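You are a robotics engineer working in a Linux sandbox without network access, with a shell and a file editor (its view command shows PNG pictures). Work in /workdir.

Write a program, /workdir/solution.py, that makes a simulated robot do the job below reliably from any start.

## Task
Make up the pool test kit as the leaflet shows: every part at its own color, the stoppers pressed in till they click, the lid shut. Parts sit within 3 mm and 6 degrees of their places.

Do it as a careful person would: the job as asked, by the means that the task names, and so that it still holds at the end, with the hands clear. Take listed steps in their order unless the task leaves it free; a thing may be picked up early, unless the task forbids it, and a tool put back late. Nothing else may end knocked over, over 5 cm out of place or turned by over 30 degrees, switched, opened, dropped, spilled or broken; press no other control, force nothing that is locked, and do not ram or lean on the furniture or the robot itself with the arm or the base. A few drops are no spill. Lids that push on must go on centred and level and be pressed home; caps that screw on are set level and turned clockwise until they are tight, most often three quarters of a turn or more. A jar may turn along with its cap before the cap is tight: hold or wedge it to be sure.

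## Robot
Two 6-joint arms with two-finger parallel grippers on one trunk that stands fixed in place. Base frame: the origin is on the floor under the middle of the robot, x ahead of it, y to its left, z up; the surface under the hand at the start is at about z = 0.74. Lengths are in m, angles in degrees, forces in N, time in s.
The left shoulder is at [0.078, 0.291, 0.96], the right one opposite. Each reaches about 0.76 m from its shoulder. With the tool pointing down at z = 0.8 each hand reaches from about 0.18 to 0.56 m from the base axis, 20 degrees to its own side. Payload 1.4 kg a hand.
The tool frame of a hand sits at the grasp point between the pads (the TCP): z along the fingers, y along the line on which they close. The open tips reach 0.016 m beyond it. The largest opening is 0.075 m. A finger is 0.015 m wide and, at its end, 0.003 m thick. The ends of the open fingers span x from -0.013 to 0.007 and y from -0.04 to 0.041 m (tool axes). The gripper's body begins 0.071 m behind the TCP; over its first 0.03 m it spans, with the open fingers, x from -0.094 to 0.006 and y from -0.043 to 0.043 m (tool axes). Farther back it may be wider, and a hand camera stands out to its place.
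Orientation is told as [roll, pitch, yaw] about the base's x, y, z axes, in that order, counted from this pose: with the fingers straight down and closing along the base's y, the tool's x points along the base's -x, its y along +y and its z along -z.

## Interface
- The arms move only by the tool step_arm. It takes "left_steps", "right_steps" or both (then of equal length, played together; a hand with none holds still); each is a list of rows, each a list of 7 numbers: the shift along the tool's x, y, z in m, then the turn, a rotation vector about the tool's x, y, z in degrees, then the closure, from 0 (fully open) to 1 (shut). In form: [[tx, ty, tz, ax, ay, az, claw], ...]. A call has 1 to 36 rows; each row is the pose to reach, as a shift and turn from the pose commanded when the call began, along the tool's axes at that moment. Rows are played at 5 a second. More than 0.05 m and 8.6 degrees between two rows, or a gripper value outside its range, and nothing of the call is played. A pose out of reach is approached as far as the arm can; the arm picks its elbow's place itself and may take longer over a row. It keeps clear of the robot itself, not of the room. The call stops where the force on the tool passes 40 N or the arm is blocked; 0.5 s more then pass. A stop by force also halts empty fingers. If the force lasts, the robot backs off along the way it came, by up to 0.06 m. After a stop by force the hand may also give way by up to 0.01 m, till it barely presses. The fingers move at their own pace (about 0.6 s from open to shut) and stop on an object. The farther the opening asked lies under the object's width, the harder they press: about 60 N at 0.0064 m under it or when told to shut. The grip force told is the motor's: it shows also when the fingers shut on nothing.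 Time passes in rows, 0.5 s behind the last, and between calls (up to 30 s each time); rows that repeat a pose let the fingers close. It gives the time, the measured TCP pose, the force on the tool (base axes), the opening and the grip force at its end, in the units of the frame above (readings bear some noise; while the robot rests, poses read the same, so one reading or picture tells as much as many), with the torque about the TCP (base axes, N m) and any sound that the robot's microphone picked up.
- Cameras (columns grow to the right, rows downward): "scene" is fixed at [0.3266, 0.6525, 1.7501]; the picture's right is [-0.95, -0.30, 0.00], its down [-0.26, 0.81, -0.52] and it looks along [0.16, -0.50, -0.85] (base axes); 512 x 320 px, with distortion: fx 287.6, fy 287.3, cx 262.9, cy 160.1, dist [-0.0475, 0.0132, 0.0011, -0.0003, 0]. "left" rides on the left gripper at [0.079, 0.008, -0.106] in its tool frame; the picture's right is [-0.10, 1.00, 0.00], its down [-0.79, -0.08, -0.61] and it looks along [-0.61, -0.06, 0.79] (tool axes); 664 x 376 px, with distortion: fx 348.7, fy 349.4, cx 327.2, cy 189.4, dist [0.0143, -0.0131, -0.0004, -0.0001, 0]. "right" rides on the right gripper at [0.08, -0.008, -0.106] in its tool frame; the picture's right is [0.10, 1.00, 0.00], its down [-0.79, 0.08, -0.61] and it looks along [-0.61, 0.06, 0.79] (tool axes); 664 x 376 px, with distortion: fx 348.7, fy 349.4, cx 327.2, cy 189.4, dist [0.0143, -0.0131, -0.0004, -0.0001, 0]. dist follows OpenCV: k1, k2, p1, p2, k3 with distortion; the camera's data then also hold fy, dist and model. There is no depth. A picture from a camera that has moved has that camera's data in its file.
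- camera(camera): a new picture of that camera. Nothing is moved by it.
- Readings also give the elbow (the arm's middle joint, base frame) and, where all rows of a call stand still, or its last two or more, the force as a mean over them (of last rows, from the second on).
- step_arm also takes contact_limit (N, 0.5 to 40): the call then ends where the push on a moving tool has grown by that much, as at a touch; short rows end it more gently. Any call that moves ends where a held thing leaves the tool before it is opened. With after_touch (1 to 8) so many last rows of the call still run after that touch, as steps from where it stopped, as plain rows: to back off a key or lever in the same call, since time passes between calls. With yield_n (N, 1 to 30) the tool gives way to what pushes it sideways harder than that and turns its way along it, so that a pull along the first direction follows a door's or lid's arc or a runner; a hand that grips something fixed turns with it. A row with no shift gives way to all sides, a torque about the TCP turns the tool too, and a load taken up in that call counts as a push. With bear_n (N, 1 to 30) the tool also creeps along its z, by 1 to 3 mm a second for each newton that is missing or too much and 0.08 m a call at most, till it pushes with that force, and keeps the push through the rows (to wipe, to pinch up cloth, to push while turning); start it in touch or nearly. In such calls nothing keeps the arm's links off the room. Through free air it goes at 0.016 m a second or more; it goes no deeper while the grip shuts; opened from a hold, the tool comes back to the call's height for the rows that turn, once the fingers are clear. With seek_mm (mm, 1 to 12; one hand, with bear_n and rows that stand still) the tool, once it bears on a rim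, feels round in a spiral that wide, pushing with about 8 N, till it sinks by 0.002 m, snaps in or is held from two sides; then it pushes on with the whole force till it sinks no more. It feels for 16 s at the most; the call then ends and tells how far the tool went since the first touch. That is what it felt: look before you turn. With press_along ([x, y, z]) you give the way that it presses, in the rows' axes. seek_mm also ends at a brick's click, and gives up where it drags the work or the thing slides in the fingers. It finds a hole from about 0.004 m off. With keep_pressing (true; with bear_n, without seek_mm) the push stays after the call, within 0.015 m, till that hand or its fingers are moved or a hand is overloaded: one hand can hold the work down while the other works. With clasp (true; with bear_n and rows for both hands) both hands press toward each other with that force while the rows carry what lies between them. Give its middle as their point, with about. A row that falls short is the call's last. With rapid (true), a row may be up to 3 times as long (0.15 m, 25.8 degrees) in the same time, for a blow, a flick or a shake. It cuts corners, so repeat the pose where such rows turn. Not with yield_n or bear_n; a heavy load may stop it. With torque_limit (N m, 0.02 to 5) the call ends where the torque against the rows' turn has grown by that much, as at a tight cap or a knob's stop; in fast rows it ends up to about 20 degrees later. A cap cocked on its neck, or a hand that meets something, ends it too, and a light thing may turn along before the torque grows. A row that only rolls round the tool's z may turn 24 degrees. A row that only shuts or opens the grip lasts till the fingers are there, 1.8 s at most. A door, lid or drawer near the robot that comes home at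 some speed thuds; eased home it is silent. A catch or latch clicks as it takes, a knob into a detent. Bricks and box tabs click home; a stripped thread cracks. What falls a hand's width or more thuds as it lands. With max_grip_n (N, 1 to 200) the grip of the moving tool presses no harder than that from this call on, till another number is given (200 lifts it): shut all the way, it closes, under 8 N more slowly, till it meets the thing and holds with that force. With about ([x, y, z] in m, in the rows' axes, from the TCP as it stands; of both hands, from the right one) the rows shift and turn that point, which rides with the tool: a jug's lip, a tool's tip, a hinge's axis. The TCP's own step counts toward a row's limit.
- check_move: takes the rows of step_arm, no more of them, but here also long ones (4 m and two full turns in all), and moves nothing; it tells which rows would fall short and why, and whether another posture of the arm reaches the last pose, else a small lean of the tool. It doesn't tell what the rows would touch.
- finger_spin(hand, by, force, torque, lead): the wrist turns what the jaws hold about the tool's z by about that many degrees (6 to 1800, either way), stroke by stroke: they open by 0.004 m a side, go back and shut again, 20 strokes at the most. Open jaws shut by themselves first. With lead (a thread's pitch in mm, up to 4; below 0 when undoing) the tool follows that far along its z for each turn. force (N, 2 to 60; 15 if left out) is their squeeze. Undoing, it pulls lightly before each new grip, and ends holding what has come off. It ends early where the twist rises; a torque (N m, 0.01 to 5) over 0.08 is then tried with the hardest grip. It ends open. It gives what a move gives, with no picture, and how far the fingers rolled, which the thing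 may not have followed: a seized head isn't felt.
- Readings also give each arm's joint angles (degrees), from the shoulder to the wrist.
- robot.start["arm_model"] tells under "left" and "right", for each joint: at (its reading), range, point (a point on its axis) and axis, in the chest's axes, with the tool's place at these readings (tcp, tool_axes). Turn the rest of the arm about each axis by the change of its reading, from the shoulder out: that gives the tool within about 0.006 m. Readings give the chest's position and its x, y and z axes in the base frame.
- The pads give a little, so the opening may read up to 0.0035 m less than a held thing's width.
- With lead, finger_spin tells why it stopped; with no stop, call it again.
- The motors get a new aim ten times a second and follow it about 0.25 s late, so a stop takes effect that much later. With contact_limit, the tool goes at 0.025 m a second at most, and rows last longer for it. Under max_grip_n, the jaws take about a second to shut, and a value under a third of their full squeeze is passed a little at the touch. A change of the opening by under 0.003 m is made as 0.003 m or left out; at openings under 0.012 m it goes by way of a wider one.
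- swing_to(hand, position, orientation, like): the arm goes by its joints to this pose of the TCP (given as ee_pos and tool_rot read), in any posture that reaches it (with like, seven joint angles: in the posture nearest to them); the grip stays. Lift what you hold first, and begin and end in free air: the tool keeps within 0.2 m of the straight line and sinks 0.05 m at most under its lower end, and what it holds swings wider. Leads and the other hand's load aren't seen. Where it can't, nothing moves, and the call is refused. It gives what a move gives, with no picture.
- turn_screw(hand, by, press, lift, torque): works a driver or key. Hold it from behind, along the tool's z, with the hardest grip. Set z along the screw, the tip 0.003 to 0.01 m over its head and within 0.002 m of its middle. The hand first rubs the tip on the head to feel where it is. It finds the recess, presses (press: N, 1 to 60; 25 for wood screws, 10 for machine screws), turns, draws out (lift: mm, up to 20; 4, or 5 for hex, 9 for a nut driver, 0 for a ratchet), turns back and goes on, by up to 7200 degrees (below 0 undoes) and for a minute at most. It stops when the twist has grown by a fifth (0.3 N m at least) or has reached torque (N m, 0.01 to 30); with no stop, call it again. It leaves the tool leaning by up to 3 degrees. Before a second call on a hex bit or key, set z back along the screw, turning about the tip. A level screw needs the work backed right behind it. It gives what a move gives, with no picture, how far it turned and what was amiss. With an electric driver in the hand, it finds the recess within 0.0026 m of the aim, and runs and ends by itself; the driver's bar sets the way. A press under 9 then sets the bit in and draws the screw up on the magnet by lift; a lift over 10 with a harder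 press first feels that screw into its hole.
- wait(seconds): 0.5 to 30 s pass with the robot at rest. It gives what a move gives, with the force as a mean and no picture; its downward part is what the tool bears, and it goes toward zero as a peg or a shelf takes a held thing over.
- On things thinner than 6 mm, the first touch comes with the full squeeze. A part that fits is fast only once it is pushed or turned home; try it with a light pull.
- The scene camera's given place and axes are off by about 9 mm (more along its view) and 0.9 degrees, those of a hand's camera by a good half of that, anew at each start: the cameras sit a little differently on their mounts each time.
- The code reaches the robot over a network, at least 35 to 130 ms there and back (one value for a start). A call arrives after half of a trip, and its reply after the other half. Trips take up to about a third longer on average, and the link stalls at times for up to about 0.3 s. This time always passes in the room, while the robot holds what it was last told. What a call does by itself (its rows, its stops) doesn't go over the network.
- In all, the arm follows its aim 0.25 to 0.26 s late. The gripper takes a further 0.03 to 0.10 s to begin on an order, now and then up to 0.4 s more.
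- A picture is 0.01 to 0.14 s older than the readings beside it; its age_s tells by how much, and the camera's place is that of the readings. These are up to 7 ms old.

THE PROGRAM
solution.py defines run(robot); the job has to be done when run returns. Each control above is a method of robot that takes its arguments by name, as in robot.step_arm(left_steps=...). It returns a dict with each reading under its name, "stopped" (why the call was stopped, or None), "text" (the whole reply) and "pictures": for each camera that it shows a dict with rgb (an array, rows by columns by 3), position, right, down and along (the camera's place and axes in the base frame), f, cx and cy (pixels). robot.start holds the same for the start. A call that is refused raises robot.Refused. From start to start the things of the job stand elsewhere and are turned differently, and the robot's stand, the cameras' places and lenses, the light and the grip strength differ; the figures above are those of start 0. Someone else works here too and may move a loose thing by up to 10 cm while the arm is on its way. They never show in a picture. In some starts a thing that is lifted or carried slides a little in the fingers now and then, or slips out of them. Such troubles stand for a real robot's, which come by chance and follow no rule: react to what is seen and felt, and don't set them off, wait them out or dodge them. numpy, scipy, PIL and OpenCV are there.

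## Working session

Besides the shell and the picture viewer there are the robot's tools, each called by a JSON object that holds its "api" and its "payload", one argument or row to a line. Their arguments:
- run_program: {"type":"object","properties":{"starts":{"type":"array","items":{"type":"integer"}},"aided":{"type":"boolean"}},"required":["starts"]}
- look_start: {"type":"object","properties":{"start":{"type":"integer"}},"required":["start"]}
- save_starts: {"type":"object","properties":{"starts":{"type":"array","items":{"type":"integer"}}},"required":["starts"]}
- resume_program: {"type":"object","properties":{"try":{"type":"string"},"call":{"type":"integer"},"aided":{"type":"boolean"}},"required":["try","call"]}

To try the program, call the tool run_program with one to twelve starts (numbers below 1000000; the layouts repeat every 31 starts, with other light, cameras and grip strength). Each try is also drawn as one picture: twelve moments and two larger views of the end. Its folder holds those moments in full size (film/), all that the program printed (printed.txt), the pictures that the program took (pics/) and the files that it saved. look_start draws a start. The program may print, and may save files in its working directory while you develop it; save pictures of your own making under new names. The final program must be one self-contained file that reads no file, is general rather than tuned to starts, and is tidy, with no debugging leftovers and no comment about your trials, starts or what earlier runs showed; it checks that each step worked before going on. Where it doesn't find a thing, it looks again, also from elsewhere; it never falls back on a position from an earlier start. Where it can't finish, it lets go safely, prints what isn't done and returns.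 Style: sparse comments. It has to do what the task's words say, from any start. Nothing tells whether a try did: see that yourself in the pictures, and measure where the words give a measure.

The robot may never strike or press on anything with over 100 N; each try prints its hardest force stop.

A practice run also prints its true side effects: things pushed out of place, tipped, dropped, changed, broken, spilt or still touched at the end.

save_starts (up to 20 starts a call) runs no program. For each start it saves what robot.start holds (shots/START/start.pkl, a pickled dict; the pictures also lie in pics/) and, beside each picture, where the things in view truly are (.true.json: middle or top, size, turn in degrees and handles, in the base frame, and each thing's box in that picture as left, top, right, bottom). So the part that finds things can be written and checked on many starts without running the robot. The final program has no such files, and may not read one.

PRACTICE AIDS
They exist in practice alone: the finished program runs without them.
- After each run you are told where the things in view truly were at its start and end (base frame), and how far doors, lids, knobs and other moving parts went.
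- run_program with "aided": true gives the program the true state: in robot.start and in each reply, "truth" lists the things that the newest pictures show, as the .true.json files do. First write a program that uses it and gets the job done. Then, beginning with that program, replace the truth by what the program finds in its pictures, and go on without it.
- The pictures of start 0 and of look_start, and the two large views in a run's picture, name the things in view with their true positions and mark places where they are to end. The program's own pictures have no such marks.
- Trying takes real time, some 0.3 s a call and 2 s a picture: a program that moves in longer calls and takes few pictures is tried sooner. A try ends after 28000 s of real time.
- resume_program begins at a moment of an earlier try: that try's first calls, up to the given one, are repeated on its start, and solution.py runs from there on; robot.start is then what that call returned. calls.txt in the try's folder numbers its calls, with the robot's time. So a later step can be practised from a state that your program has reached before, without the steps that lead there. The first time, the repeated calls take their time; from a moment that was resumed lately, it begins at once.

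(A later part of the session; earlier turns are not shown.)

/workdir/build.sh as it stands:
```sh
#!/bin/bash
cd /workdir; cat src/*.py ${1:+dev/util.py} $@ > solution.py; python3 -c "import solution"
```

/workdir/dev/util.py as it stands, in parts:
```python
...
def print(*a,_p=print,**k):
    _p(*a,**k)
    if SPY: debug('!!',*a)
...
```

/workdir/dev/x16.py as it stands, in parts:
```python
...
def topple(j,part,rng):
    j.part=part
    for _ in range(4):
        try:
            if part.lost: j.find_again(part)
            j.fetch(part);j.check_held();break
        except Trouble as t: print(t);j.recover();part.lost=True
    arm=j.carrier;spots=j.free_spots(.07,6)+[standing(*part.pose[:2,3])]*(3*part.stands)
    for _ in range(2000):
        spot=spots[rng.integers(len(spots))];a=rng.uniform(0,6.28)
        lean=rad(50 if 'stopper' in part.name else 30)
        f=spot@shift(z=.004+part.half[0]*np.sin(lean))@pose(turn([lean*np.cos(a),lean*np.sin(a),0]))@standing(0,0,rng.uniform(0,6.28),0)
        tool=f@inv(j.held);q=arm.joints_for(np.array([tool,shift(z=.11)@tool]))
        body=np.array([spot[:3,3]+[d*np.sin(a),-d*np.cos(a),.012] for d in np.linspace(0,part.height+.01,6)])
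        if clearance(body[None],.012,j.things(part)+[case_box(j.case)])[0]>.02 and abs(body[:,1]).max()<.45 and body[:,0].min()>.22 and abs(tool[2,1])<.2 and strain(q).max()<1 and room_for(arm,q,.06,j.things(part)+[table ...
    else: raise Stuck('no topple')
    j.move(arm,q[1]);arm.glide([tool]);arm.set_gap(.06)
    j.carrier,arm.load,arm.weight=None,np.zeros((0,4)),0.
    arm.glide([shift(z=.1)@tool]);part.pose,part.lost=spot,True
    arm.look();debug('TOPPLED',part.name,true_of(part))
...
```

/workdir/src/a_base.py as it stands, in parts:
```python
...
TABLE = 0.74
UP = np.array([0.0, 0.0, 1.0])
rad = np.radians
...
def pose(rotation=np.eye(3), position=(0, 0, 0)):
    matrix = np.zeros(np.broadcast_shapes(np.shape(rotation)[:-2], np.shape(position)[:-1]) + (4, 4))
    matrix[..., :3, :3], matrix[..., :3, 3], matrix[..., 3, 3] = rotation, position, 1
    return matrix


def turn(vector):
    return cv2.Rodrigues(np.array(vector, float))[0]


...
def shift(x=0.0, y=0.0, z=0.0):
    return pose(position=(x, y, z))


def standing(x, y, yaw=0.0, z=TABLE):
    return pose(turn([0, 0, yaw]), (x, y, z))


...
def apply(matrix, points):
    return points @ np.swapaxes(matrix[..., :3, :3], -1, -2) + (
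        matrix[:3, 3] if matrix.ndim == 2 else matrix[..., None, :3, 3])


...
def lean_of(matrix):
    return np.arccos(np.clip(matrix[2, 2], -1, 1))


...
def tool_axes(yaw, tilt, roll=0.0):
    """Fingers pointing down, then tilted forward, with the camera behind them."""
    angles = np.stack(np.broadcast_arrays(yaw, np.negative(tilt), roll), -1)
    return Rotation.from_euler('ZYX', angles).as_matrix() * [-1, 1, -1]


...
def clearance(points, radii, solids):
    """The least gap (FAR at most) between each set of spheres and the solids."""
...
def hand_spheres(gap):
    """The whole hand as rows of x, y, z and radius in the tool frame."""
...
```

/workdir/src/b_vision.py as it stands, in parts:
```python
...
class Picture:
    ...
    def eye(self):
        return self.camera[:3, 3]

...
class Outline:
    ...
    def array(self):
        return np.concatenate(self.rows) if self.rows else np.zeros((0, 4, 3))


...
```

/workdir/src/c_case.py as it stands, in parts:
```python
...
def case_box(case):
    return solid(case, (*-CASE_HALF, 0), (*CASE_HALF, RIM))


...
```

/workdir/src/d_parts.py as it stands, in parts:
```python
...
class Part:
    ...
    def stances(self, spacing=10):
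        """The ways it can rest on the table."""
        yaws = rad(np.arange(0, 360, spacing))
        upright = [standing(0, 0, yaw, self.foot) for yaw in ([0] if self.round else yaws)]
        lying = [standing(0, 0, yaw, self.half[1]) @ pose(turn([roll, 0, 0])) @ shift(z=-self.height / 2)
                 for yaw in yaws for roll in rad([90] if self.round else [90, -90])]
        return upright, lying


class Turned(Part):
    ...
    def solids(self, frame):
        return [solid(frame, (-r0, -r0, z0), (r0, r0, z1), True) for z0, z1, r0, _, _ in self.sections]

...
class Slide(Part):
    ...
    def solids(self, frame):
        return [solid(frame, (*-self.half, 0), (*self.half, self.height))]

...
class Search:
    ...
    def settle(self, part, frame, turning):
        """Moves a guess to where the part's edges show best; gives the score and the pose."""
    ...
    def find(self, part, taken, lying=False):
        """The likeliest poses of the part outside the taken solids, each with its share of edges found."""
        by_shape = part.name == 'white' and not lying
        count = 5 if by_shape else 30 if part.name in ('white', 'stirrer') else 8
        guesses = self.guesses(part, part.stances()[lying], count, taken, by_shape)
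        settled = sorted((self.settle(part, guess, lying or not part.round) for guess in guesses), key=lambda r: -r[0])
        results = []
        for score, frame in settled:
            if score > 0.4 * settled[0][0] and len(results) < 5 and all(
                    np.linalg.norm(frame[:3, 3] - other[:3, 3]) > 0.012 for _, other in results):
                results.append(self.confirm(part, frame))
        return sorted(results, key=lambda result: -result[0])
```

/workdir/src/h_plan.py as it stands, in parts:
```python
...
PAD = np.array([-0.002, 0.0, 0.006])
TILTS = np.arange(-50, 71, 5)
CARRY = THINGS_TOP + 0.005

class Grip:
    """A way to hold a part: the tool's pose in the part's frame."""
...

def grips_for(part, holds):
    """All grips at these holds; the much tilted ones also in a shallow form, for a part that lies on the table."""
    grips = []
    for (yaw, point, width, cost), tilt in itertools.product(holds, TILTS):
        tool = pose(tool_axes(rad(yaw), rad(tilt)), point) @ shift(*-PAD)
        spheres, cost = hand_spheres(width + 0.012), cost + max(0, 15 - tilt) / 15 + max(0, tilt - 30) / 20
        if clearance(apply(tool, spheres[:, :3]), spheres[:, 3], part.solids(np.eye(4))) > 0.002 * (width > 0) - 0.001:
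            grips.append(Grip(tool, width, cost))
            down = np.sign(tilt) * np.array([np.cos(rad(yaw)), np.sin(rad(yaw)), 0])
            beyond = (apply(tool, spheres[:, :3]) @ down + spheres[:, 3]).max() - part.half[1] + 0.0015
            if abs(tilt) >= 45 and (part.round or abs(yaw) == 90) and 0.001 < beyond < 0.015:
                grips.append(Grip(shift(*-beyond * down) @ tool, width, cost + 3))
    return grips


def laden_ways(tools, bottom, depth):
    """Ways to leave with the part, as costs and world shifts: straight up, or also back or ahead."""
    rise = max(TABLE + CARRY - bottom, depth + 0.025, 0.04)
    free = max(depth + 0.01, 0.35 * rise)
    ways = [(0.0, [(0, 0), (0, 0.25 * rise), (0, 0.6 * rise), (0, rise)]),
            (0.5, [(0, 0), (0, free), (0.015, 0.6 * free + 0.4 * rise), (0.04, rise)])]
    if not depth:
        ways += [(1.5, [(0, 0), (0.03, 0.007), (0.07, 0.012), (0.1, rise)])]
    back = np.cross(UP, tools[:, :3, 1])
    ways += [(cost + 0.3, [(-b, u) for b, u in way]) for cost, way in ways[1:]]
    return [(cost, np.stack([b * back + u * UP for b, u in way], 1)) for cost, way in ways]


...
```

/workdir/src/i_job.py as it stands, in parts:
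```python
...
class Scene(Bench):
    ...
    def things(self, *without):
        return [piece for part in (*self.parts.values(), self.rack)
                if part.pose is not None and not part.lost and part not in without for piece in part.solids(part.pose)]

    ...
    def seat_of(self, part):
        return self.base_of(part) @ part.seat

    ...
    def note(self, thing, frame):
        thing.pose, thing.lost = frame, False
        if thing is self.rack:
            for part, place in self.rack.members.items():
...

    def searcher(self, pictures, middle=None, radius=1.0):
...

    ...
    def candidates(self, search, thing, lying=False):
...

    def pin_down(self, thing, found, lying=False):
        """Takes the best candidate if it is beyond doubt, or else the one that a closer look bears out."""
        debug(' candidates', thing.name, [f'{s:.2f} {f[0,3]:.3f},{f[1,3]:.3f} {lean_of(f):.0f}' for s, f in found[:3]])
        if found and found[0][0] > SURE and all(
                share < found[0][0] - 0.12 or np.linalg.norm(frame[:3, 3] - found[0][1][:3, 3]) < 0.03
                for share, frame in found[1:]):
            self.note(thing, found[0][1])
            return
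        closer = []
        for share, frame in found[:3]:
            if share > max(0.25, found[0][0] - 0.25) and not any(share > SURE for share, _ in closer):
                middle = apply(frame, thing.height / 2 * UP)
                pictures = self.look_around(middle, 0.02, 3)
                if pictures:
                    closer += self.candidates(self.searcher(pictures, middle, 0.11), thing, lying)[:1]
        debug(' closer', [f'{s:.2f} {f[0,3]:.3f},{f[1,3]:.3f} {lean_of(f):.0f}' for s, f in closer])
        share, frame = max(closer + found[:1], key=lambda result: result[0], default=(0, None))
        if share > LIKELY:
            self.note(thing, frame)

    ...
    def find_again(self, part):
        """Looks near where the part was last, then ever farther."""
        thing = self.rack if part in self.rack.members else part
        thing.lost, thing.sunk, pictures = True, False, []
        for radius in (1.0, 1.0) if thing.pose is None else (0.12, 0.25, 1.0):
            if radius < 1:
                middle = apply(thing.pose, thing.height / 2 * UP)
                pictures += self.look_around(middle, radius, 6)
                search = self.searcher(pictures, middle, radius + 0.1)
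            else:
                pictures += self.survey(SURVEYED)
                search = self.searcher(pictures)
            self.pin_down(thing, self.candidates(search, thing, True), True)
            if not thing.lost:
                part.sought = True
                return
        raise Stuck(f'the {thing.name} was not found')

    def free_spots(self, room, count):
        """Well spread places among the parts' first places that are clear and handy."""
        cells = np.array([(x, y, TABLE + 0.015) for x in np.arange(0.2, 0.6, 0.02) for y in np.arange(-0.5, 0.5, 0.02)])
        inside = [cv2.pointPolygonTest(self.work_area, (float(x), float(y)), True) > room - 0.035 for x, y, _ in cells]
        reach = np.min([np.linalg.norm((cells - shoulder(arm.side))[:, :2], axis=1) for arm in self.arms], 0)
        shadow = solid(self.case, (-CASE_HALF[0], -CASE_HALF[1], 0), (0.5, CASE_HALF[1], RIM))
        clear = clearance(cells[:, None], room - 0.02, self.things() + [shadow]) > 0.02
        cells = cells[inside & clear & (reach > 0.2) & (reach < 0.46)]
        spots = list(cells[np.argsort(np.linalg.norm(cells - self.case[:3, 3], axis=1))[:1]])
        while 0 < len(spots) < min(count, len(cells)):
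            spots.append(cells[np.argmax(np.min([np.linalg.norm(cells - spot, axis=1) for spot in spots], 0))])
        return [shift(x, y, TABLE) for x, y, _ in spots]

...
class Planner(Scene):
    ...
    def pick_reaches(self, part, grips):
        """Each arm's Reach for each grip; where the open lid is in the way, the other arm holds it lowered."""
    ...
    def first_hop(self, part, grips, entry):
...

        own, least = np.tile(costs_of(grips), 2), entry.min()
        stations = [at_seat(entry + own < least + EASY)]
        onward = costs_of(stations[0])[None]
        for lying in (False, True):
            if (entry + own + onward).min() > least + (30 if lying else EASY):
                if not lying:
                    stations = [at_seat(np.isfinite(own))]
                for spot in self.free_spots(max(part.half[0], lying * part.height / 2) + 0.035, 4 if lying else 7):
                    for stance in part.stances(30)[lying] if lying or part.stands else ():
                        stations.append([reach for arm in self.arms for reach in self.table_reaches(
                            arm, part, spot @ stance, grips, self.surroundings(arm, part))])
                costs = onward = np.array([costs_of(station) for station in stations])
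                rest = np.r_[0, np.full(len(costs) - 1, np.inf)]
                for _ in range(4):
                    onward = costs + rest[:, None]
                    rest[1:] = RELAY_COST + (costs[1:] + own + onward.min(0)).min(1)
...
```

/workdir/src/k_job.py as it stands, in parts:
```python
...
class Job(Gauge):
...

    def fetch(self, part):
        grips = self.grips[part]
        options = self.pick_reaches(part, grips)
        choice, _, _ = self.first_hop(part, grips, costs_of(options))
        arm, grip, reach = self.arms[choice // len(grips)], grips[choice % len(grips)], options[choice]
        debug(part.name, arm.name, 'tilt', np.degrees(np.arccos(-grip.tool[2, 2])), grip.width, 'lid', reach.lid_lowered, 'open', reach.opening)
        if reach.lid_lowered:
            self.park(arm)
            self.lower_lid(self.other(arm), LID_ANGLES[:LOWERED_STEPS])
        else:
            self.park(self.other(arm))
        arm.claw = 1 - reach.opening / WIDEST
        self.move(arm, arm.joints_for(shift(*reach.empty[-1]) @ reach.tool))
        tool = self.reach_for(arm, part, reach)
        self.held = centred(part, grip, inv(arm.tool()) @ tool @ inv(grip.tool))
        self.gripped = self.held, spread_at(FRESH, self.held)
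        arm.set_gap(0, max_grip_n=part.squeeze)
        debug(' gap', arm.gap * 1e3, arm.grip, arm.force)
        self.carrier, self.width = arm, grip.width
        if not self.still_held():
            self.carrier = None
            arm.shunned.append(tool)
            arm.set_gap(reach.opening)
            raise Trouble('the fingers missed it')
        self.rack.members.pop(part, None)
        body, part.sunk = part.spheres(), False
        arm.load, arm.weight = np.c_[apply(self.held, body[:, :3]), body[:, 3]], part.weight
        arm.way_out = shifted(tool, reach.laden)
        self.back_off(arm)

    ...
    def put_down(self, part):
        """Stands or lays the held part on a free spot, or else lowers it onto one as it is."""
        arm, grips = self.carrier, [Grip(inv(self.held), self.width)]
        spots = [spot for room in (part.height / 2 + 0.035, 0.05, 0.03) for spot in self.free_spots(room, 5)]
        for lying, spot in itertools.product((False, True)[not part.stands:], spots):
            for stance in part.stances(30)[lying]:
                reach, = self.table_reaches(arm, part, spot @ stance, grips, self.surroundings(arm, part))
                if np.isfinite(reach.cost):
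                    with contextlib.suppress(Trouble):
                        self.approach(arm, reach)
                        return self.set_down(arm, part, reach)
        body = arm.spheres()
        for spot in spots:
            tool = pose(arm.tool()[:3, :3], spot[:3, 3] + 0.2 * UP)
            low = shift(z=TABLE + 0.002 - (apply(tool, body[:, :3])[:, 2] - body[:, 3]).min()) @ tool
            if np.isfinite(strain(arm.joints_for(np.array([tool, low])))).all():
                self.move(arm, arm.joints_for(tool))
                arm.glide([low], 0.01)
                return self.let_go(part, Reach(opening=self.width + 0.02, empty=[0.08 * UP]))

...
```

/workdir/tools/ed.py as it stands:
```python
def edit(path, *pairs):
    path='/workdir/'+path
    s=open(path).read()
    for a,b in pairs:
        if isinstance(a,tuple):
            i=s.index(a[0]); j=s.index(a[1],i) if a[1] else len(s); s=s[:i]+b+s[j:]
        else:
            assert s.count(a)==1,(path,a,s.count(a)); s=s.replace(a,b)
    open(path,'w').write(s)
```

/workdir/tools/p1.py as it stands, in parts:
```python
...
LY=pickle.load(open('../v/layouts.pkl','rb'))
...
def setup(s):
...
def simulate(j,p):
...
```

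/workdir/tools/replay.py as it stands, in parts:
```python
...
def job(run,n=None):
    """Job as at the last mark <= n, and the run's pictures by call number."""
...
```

```bash
cd /workdir; cat > tools/e.py <<'EOF'
from ed import edit
edit('src/h_plan.py',("TILTS = np.arange(-50, 71, 5)\n","TILTS, ODD_TILTS = np.arange(-50, 71, 5), np.r_[-180:-50:10, 80:180:10]\n"),
(("def grips_for(part, holds):","def laden_ways"),'''def grips_for(part, holds, fallen=False):
    """All grips at these holds. A fallen part is also taken from any side, and with the very tips."""
    grips = []
    for (yaw, point, width, cost), tilt in itertools.product(holds, np.r_[TILTS, ODD_TILTS] if fallen else TILTS):
        tool = pose(tool_axes(rad(yaw), rad(tilt)), point) @ shift(*-PAD)
        spheres, cost = hand_spheres(width + 0.012), cost + min(max(0, 15 - tilt) / 15 + max(0, tilt - 30) / 20, 4.5)
        if clearance(apply(tool, spheres[:, :3]), spheres[:, 3], part.solids(np.eye(4))) < 0.002 * (width > 0) - 0.001:
            continue
        if -55 < tilt < 75 or part.round or abs(yaw) == 90:
            grips.append(Grip(tool, width, cost))
        down = np.sign(tilt) * np.array([np.cos(rad(yaw)), np.sin(rad(yaw)), 0])
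        beyond = (apply(tool, spheres[:, :3]) @ down + spheres[:, 3]).max() - part.half[1] + 0.0015
        if fallen and 40 <= abs(tilt) <= 140 and (part.round or abs(yaw) == 90) and 0 < beyond < 0.015:
            grips.append(Grip(shift(*-beyond * down) @ tool, width, cost + 1))
    return grips


'''))
edit('src/d_parts.py',("""        return upright, lying
""","""        return upright, lying + [standing(0, 0, 0, self.height) @ pose(turn([np.pi, 0, 0]))] * self.clicks
"""),
("""        settled = sorted((self.settle(part, guess, lying""","""        if lying and part.clicks:
            guesses = [shift(*apply(guess, part.height / 2 * UP)[:2], TABLE) @ stance
                       for guess in itertools.islice(guesses, 3) for stance in part.stances(20)[1]]
        settled = sorted((self.settle(part, guess, lying"""))
edit('src/i_job.py',("""                share < found[0][0] - 0.12 or np.linalg.norm(frame[:3, 3] - found[0][1][:3, 3]) < 0.03
                for share, frame in found[1:]):""","""                share < found[0][0] - 0.12 or np.all(np.linalg.norm((frame - found[0][1])[:3, 2:], axis=0) < (0.5, 0.03))
                for share, frame in found[1:]):"""),
("def free_spots(self, room, count):","def free_spots(self, part, room, count):"),
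("room - 0.02, self.things() + [shadow])","room - 0.02, self.things(part) + [shadow])"),
("""                for spot in self.free_spots(max(part.half[0], lying * part.height / 2) + 0.035, 4 if lying else 7):""",
"""                for spot in self.free_spots(part, max(part.half[0] + 0.035, lying * (part.height / 2 + 0.02)), 4 if lying else 7):"""))
edit('src/k_job.py',("""    def fetch(self, part):
        grips""","""    def fetch(self, part):
        if lean_of(part.pose) > 0.5:
            self.grips[part] = grips_for(part, part.holds, fallen=True)
        grips"""),
("self.free_spots(room, 5)","self.free_spots(part, room, 5)"))
edit('dev/x16.py',("j.free_spots(.07,6)","j.free_spots(part,.07,6)"))
EOF
cd tools && python e.py && cd .. && ./build.sh dev/x16.py && cd tools && cat > f1.py <<'EOF'
from replay import *
j,pics,L=job('049_start2',116)
p=j.parts['teal stopper']
for n in('tube','brown','black'): q=j.parts[n];q.pose=j.seat_of(q)
for lo,hi,mid in((739,750,(.48,-.33)),(751,762,(.48,-.33)),(982,994,(.345,-.13)),(995,1002,(.345,-.13))):
    P=[pics[k] for k in pics if lo<=k<=hi];t=time.time()
    tr=[(x['centre'],x.get('tilt'),x.get('yaw')) for q in P for x in q.truth or [] if 'teal' in x['name']][:1]
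    c=j.candidates(j.searcher(P,np.array([*mid,0]),.2),p,True)
    print(lo,len(P),tr,[f'{s:.2f} {f[0,3]:.3f},{f[1,3]:.3f} {f[:3,2].round(1)}' for s,f in c[:4]],round(time.time()-t,1))
for n,lo,hi in(('yellow',135,150),('white',380,385),('stirrer',570,587)):
    p=j.parts[n];P=[pics[k] for k in pics if lo<=k<=hi]
    mid={'yellow':(.33,.3),'white':(.52,-.22),'stirrer':(.39,.37)}[n]
    c=j.candidates(j.searcher(P,np.array([*mid,0]),.2),p,True);j.rack.members.pop(p,None);j.note(p,c[0][1]);t=time.time()
    G=grips_for(p,p.holds,True);opt=j.pick_reaches(p,G)
    j.grips[p]=G
    import p1
    print(n,len(G),p.pose[:3,2:].T.round(2),p1.simulate(j,p),round(time.time()-t));p.pose=j.seat_of(p)
EOF
python f1.py 2>&1 | cut -c1-330
```

```text
739 4 [([0.465, -0.349, 0.753], 90, 177.0)] ['0.54 0.485,-0.323 [-0.1 -1.   0. ]', '0.46 0.484,-0.335 [0. 0. 1.]', '0.35 0.477,-0.347 [0.6 0.8 0. ]', '0.33 0.484,-0.335 [ 0. -0. -1.]'] 5.4
751 4 [([0.465, -0.349, 0.753], 90, 177.0)] ['0.70 0.483,-0.323 [-0. -1.  0.]', '0.55 0.484,-0.335 [0. 0. 1.]', '0.46 0.483,-0.352 [0. 1. 0.]', '0.39 0.471,-0.339 [1.  0.3 0. ]'] 5.1
982 4 [([0.333, -0.14, 0.753], 90, -152.0)] ['0.72 0.337,-0.120 [ 0.6 -0.8  0. ]', '0.53 0.345,-0.131 [0. 0. 1.]', '0.43 0.335,-0.140 [0.7 0.7 0. ]', '0.42 0.356,-0.128 [-1.  -0.3  0. ]'] 5.6
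995 2 [] ['0.81 0.345,-0.129 [0. 0. 1.]', '0.79 0.338,-0.120 [ 0.4 -0.9  0. ]', '0.49 0.344,-0.133 [-0. -0. -1.]', '0.44 0.335,-0.140 [0.7 0.7 0. ]'] 3.0
yellow 117 [[ 0.73 -0.69  0.  ]
 [ 0.3   0.34  0.75]] ('[l 5.5+3.0+5.1 t90 w26][l 6.5+1.8+1.7 t45 w26]', np.float64(27.62394763606028)) 32
white 95 [[-0.6   0.8   0.  ]
 [ 0.55 -0.24  0.76]] ('[r 6.7+4.5+4.6 t-60 w36 drop11]', np.float64(15.766951508709067)) 18
stirrer 67 [[ 0.32 -0.95  0.  ]
 [ 0.38  0.4   0.75]] ('NONE(inf)', 99) 0
```

```bash
cd /workdir && cat > tools/e.py <<'EOF'
from ed import edit
edit('src/i_job.py',("def pin_down(self, thing, found, lying=False):","def pin_down(self, thing, found, earlier=None):"),
("""or else the one that a closer look bears out.\"\"\"""","""or else the one that a closer look bears out.

        With the earlier pictures of a thing that has been lost, it may also be lying.
        \"\"\""""),
("self.searcher(pictures, middle, 0.11), thing, lying)[:1]","self.searcher(pictures + (earlier or []), middle, 0.11), thing, bool(earlier))[:1]"),
("self.candidates(search, thing, True), True)","self.candidates(search, thing, True), pictures)"))
EOF
cd tools && python e.py && cd .. && ./build.sh dev/x16.py && cd tools && cat > p5.py <<'EOF'
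from p1 import *
r=np.random.default_rng(int(sys.argv[1]));keys=list(LY)
for k in range(int(sys.argv[2])):
    s=keys[r.integers(len(keys))];j=setup(s);name=sys.argv[3:][k%len(sys.argv[3:])].replace('_',' ')
    for n,p in j.parts.items():
        if n==name: break
        j.rack.members.pop(p,None);p.placed=True;j.note(p,j.seat_of(p))
    if hasattr(p,'skip'): continue
    j.rack.members.pop(p,None);ly=p.stances()[1]
    for _ in range(500):
        st_=ly[r.integers(len(ly))] if not p.clicks or r.random()<.6 else ly[-1]
        f=shift(*p.pose[:2,3]+r.normal(0,.03,2),TABLE)@st_;b=p.spheres()
        if clearance(apply(f,b[:,:3])[None],b[:,3],j.things(p)+[case_box(j.case)])[0]>.003: break
    p.pose=f;t=time.time();j.grips[p]=grips_for(p,p.holds,True);o,tot=simulate(j,p)
    print(s,name,len(j.grips[p]),f[:2,3].round(2),f[:3,2].round(1),o,round(tot),round(time.time()-t),'s',flush=True)
EOF
(timeout 560 python p5.py 1 30 yellow white green brown tube teal_stopper > ../v/a.txt & timeout 560 python p5.py 2 30 stirrer yellow_slide red_stopper red_slide > ../v/b.txt; wait); cat ../v/a.txt ../v/b.txt | cut -c1-200
```

```text
8 yellow 117 [0.67 0.18] [0. 1. 0.] NONE(inf) 99 0 s
16 white 95 [ 0.43 -0.18] [-0.3 -0.9  0. ] [r 1.7+1.2+0.3 t55 w36] 3 1 s
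4 green 117 [0.47 0.39] [-0.9 -0.3  0. ] [l 6.4+6.2+0.5 t-40 w21] 13 21 s
1 brown 95 [ 0.27 -0.31] [ 0. -1.  0.] [r 1.3+3.8+0.0 t55 w26] 5 1 s
16 tube 62 [ 0.28 -0.17] [ 0.6 -0.8  0. ] [r 6.0+1.8+0.0 t65 w25] 8 1 s
18 yellow 117 [0.23 0.44] [ 0.9 -0.3  0. ] [l 6.6+4.0+6.6 t110 w26][r 5.7+4.5+1.4 t70 w21] 33 53 s
1 white 95 [ 0.35 -0.22] [-0.3 -0.9  0. ] [r 5.6+6.8+0.4 t-50 w26] 13 19 s
6 green 117 [0.58 0.39] [-0.6  0.8  0. ] [l 5.3+1.2+0.1 t55 w26] 7 2 s
14 brown 95 [ 0.5  -0.46] [-0.2  1.   0. ] [r 6.6+6.8+1.5 t-50 w26] 15 17 s
8 tube 62 [ 0.43 -0.39] [-0.8  0.6  0. ] [r 7.2+3.7+0.3 t-40 w25][r 0.0+0.0+0.0 t15 w25] 15 10 s
4 yellow 117 [0.47 0.4 ] [0.9 0.5 0. ] [l 5.5+3.0+5.2 t90 w26][l 8.1+6.8+0.7 t-50 w21] 33 56 s
17 white 95 [ 0.69 -0.26] [-0.2 -1.   0. ] NONE(inf) 99 0 s
15 green 117 [0.35 0.09] [ 0.3 -0.9  0. ] [r 7.2+3.7+0.3 t-40 w26][l 0.0+0.0+0.4 t30 w26] 16 25 s
14 brown 95 [ 0.54 -0.44] [-0.2  1.   0. ] [r 6.9+4.3+0.3 t-50 w36][r 0.0+0.0+1.4 t30 w36] 17 21 s
16 tube 62 [ 0.3  -0.17] [ 0.9 -0.3  0. ] [r 6.0+1.8+0.0 t65 w25] 8 1 s
5 yellow 117 [0.37 0.27] [0.3 0.9 0. ] [l 5.0+1.2+2.5 t55 w26 drop11] 9 1 s
17 white 95 [ 0.7  -0.39] [-0.8  0.6  0. ] [r 6.4+3.7+1.0 t-40 w36] 11 18 s
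19 green 117 [0.45 0.27] [1.  0.2 0. ] [l 4.7+3.0+5.0 t90 w26][l 5.1+1.2+0.1 t55 w26] 23 24 s
17 brown 95 [ 0.3  -0.11] [-1.  -0.2  0. ] [l 1.7+4.5+1.6 t-100 w36][l 1.4+3.8+0.1 t55 w26] 17 39 s
0 tube 62 [ 0.32 -0.34] [0.2 1.  0. ] [r 6.1+2.0+0.1 t70 w25] 8 0 s
10 yellow 117 [0.49 0.4 ] [-0.6 -0.8  0. ] [l 8.3+4.0+0.4 t-45 w26][l 0.1+0.0+0.3 t30 w26] 17 13 s
0 white 95 [ 0.68 -0.28] [-0.3 -0.9  0. ] NONE(inf) 99 0 s
16 green 117 [0.52 0.23] [ 1. -0.  0.] [l 6.5+3.5+6.0 t100 w26][l 5.0+1.2+0.1 t55 w26] 26 29 s
4 brown 95 [ 0.52 -0.27] [-0.8 -0.6  0. ] [r 2.1+6.2+1.5 t-40 w26] 10 12 s
16 tube 62 [ 0.29 -0.21] [0.3 0.9 0. ] [r 6.4+5.5+6.2 t130 w25][l 5.7+1.2+0.1 t55 w25] 29 13 s
17 stirrer 67 [ 0.52 -0.42] [-1.  0.  0.] [r 6.2+5.5+6.4 t-100 w14][r 6.6+2.8+0.1 t65 w14] 32 10 s
14 yellow slide 380 [ 0.37 -0.17] [1.  0.2 0. ] NONE(6.2) 99 15 s
8 red stopper 138 [ 0.4  -0.44] [0.3 0.9 0. ] [r 6.4+2.0+1.1 t55 w24] 10 1 s
18 red slide 380 [ 0.41 -0.08] [-0. -1.  0.] NONE(inf) 99 0 s
16 stirrer 67 [ 0.53 -0.35] [-0.5 -0.9  0. ] [r 6.6+2.0+0.1 t50 w14] 9 1 s
13 yellow slide 380 [ 0.47 -0.31] [-0.2  1.   0. ] NONE(6.5) 99 10 s
5 red stopper 138 [ 0.32 -0.33] [ 0. -0. -1.] NONE(inf) 99 1 s
8 red slide 380 [ 0.56 -0.39] [0.2 1.  0. ] NONE(inf) 99 0 s
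4 stirrer 67 [ 0.55 -0.26] [-0.2 -1.   0. ] [r 6.9+2.0+0.0 t50 w14] 9 1 s
18 yellow slide 380 [ 0.52 -0.03] [ 0.5 -0.9  0. ] NONE(inf) 99 0 s
16 red stopper 138 [ 0.29 -0.2 ] [-0.6  0.8  0. ] [r 6.4+3.0+6.2 t90 w24][r 6.7+2.3+0.8 t60 w24] 29 41 s
3 red slide 380 [ 0.38 -0.18] [ 0.8 -0.6  0. ] NONE(6.4) 99 16 s
17 stirrer 67 [ 0.46 -0.47] [-0.8  0.6  0. ] NONE(inf) 99 1 s
16 yellow slide 380 [ 0.46 -0.28] [0.3 0.9 0. ] [r 8.1+6.5+7.0 t130 w22][l 6.4+3.2+1.3 t55 w22 drop14] 37 16 s
15 red stopper 138 [ 0.3  -0.25] [0.9 0.5 0. ] [r 6.5+2.5+0.5 t65 w24] 10 1 s
0 red slide 380 [ 0.47 -0.06] [-0.3 -0.9  0. ] NONE(inf) 99 0 s
2 stirrer 67 [ 0.47 -0.19] [0.9 0.5 0. ] NONE(inf) 99 0 s
19 yellow slide 380 [ 0.64 -0.1 ] [-0.3 -0.9  0. ] [r 7.9+3.2+1.2 t55 w22 drop14] 12 1 s
8 red stopper 138 [ 0.43 -0.45] [-0.9  0.3  0. ] [r 6.3+5.5+5.1 t-40 w24] 17 21 s
17 red slide 380 [ 0.55 -0.31] [-0.8 -0.6  0. ] [r 6.4+5.7+6.2 t-40 w22][l 6.5+3.2+2.5 t55 w22 drop22] 35 21 s
16 stirrer 67 [ 0.43 -0.34] [-0.3 -0.9  0. ] [r 6.5+2.0+0.1 t50 w14] 9 1 s
7 yellow slide 380 [ 0.39 -0.23] [-0.5 -0.9  0. ] NONE(6.5) 99 19 s
4 red stopper 138 [ 0.33 -0.23] [ 0. -0. -1.] NONE(inf) 99 1 s
17 red slide 380 [ 0.4  -0.28] [-0.3 -0.9  0. ] NONE(inf) 99 1 s
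2 stirrer 67 [ 0.56 -0.15] [-0.2  1.   0. ] NONE(inf) 99 0 s
15 yellow slide 380 [ 0.64 -0.18] [-0.3 -0.9  0. ] NONE(inf) 99 0 s
15 red stopper 138 [ 0.34 -0.24] [ 0. -0. -1.] NONE(inf) 99 0 s
10 red slide 380 [ 0.53 -0.27] [-0.3  0.9  0. ] [r 6.5+6.5+6.5 t-100 w22][r 6.6+3.2+2.5 t55 w22 drop22] 36 14 s
5 stirrer 67 [ 0.65 -0.31] [-0.3  0.9  0. ] NONE(inf) 99 0 s
13 yellow slide 380 [ 0.44 -0.28] [0.3 0.9 0. ] [r 12.8+6.5+6.2 t-100 w22 LID][r 6.2+5.7+5.4 t-40 w22 drop30] 47 17 s
```

```bash
cd /workdir; ls; wc -l src/*.py; cat build.sh; cat dev/none.py dev/util.py | head -80
```

```text
build.sh
dev
pics
runs
shots
snap
solution.py
src
start0
tools
v
   261 src/a_base.py
   181 src/b_vision.py
   136 src/c_case.py
   451 src/d_parts.py
   115 src/e_space.py
   215 src/f_arm.py
   161 src/g_survey.py
   161 src/h_plan.py
   228 src/i_job.py
   186 src/j_sight.py
   403 src/k_job.py
    24 src/l_run.py
  2522 total
#!/bin/bash
cd /workdir; cat src/*.py ${1:+dev/util.py} $@ > solution.py; python3 -c "import solution" 
SKIP=()
import pickle, time, sys, types, traceback, os
np.set_printoptions(precision=2, suppress=True, linewidth=190)
SPY=None
def debug(*a):
    t=' '.join(str(np.round(x,3) if isinstance(x,(float,np.floating)) else x) for x in a)
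    if SPY: open('debug.txt','a').write(f'[{SPY.n} {time.process_time():.0f}s] {t}\n')
    else: sys.stdout.write(t+'\n')
def print(*a,_p=print,**k):
    _p(*a,**k)
    if SPY: debug('!!',*a)
def extras(r): return {k:v for k,v in r.items() if not k.startswith(('left_','right_','chest')) and 'allow' not in k and k not in('text','pictures','truth','time_s') and v is not None}
def draw(tag,p,fits):
    if SPY is None: return
    im=cv2.resize(np.ascontiguousarray(p.rgb[...,::-1]),None,fx=2,fy=2,interpolation=cv2.INTER_CUBIC)
    for f in fits:
        if f is None: continue
        for u,m in zip(p.project(apply(f.pose,f.edges[:,0])),f.miss): cv2.circle(im,tuple((2*u+.5).round().astype(int)),1,(0,255,0) if abs(m)<.9 else (255,0,255),-1)
    cv2.imwrite(f'd{SPY.n:04d}_{tag}.jpg',im[::-1,::-1],[cv2.IMWRITE_JPEG_QUALITY,80])
class Spy:
    def __init__(s,robot,n=0):
        global SPY; SPY=s
        s.r=robot; s.start=robot.start; s.Refused=robot.Refused; s.log=[]; s.last=robot.start; s.n=n; s.truth={}; s.marks={}; s.moves=[]
    def __getattr__(s,k):
        def call(**kw):
            s.n+=1; r=getattr(s.r,k)(**kw)
            for t in r.get('truth') or []: s.truth[t['name']]=t
            if k=='camera':
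                d=dict(r['pictures'][kw['camera']]); d['rgb']=cv2.imencode('.png',np.asarray(d['rgb']))[1]
                s.log.append(dict(h=kw['camera'],n=s.n,r={a:b for a,b in s.last.items() if a not in('pictures','text')},pic=d,truth=r.get('truth')))
            elif 'left_ee_pos' in r: s.last=r; s.moves.append((s.n,k,kw,{a:b for a,b in r.items() if a not in('pictures','text','truth')}))
            return r
        return call
    def mark(s,j):
        s.marks[s.n]=pickle.dumps(state_of(j))
    def save(s,**kw):
        pickle.dump(dict(log=s.log,start=dict(s.start),truth=s.truth,marks=s.marks,moves=s.moves,**kw),open('log.pkl','wb'))
def plain(o): return {k:v for k,v in vars(o).items() if isinstance(v,(np.ndarray,float,int,bool,type(None)))}
PART_STATE=('pose','placed','lost','sought','sunk')
def state_of(j):
    return dict(job=plain(j),arms=[plain(a) for a in j.arms],parts={p.name:{k:getattr(p,k) for k in PART_STATE} for p in(*j.parts.values(),j.rack)},members=[p.name for p in j.rack.members])
def restore(j,st):
    vars(j).update(st['job'])
    for a,d in zip(j.arms,st['arms']): vars(a).update(d)
    for p in(*j.parts.values(),j.rack): vars(p).update(st['parts'][p.name])
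    j.rack.members={p:v for p,v in j.rack.members.items() if p.name in st['members']}
def resumed(robot,run,n):
    L=pickle.load(open(f'/workdir/runs/{run}/log.pkl','rb'))
    spy=Spy(robot,n);j=Job(types.SimpleNamespace(start=L['start']))
    if n in L.get('marks',{}): restore(j,pickle.loads(L['marks'][n]))
    else:
        for a,e in zip(j.arms,L['errors']): a.base,a.sag,a.zeros,a.lens=e[:4];a.claw=1
        j.case=L['case']
        for e in L['log']:
            a=j.arms[e['h']=='right'];a.read(e['r']);d=dict(e['pic']);d['rgb']=cv2.imdecode(d['rgb'],1);j.pictures.append(Picture(d,a))
        j.balance_colours();j.find_parts()
    if not j.pictures:
        for a in j.arms:
            e=[e for e in L['log'] if e['h']==a.name][1];a.read(e['r']);d=dict(e['pic']);d['rgb']=cv2.imdecode(d['rgb'],1);j.pictures.append(Picture(d,a))
    for a in j.arms:
        a.robot=spy;a.read(robot.start)
        b=Arm(types.SimpleNamespace(start=L['start']),a.name)
        for m,k,kw,r in L['moves']:
            rows=kw.get(a.name+'_steps')
            if m<=n and rows: b.read(r);b.aim=b.reading() if r['stopped'] else b.aim@step(np.r_[rows[-1][:3],rad(rows[-1][3:6])])
        a.aim=b.aim
    spy.start=L['start'];spy.mark(j)
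    return spy,j
def finish(spy,j): spy.mark(j);spy.save(case=j.case,errors=[(a.base,a.sag,a.zeros,a.lens) for a in j.arms])
VERBOSE=False
def true_of(part):
    for t in [t for e in SPY.log[:-3:-1] for t in e['truth'] or []]:
        n=t['name'].replace(' reagent bottle','').replace('large ','').replace(' color slide',' slide').replace('twin comparator ','').replace('sample ','')
        if n==part.name: return f"true {t['centre']} tilt {t.get('tilt')} z {t.get('foot_top_z')}"
    return ''
```

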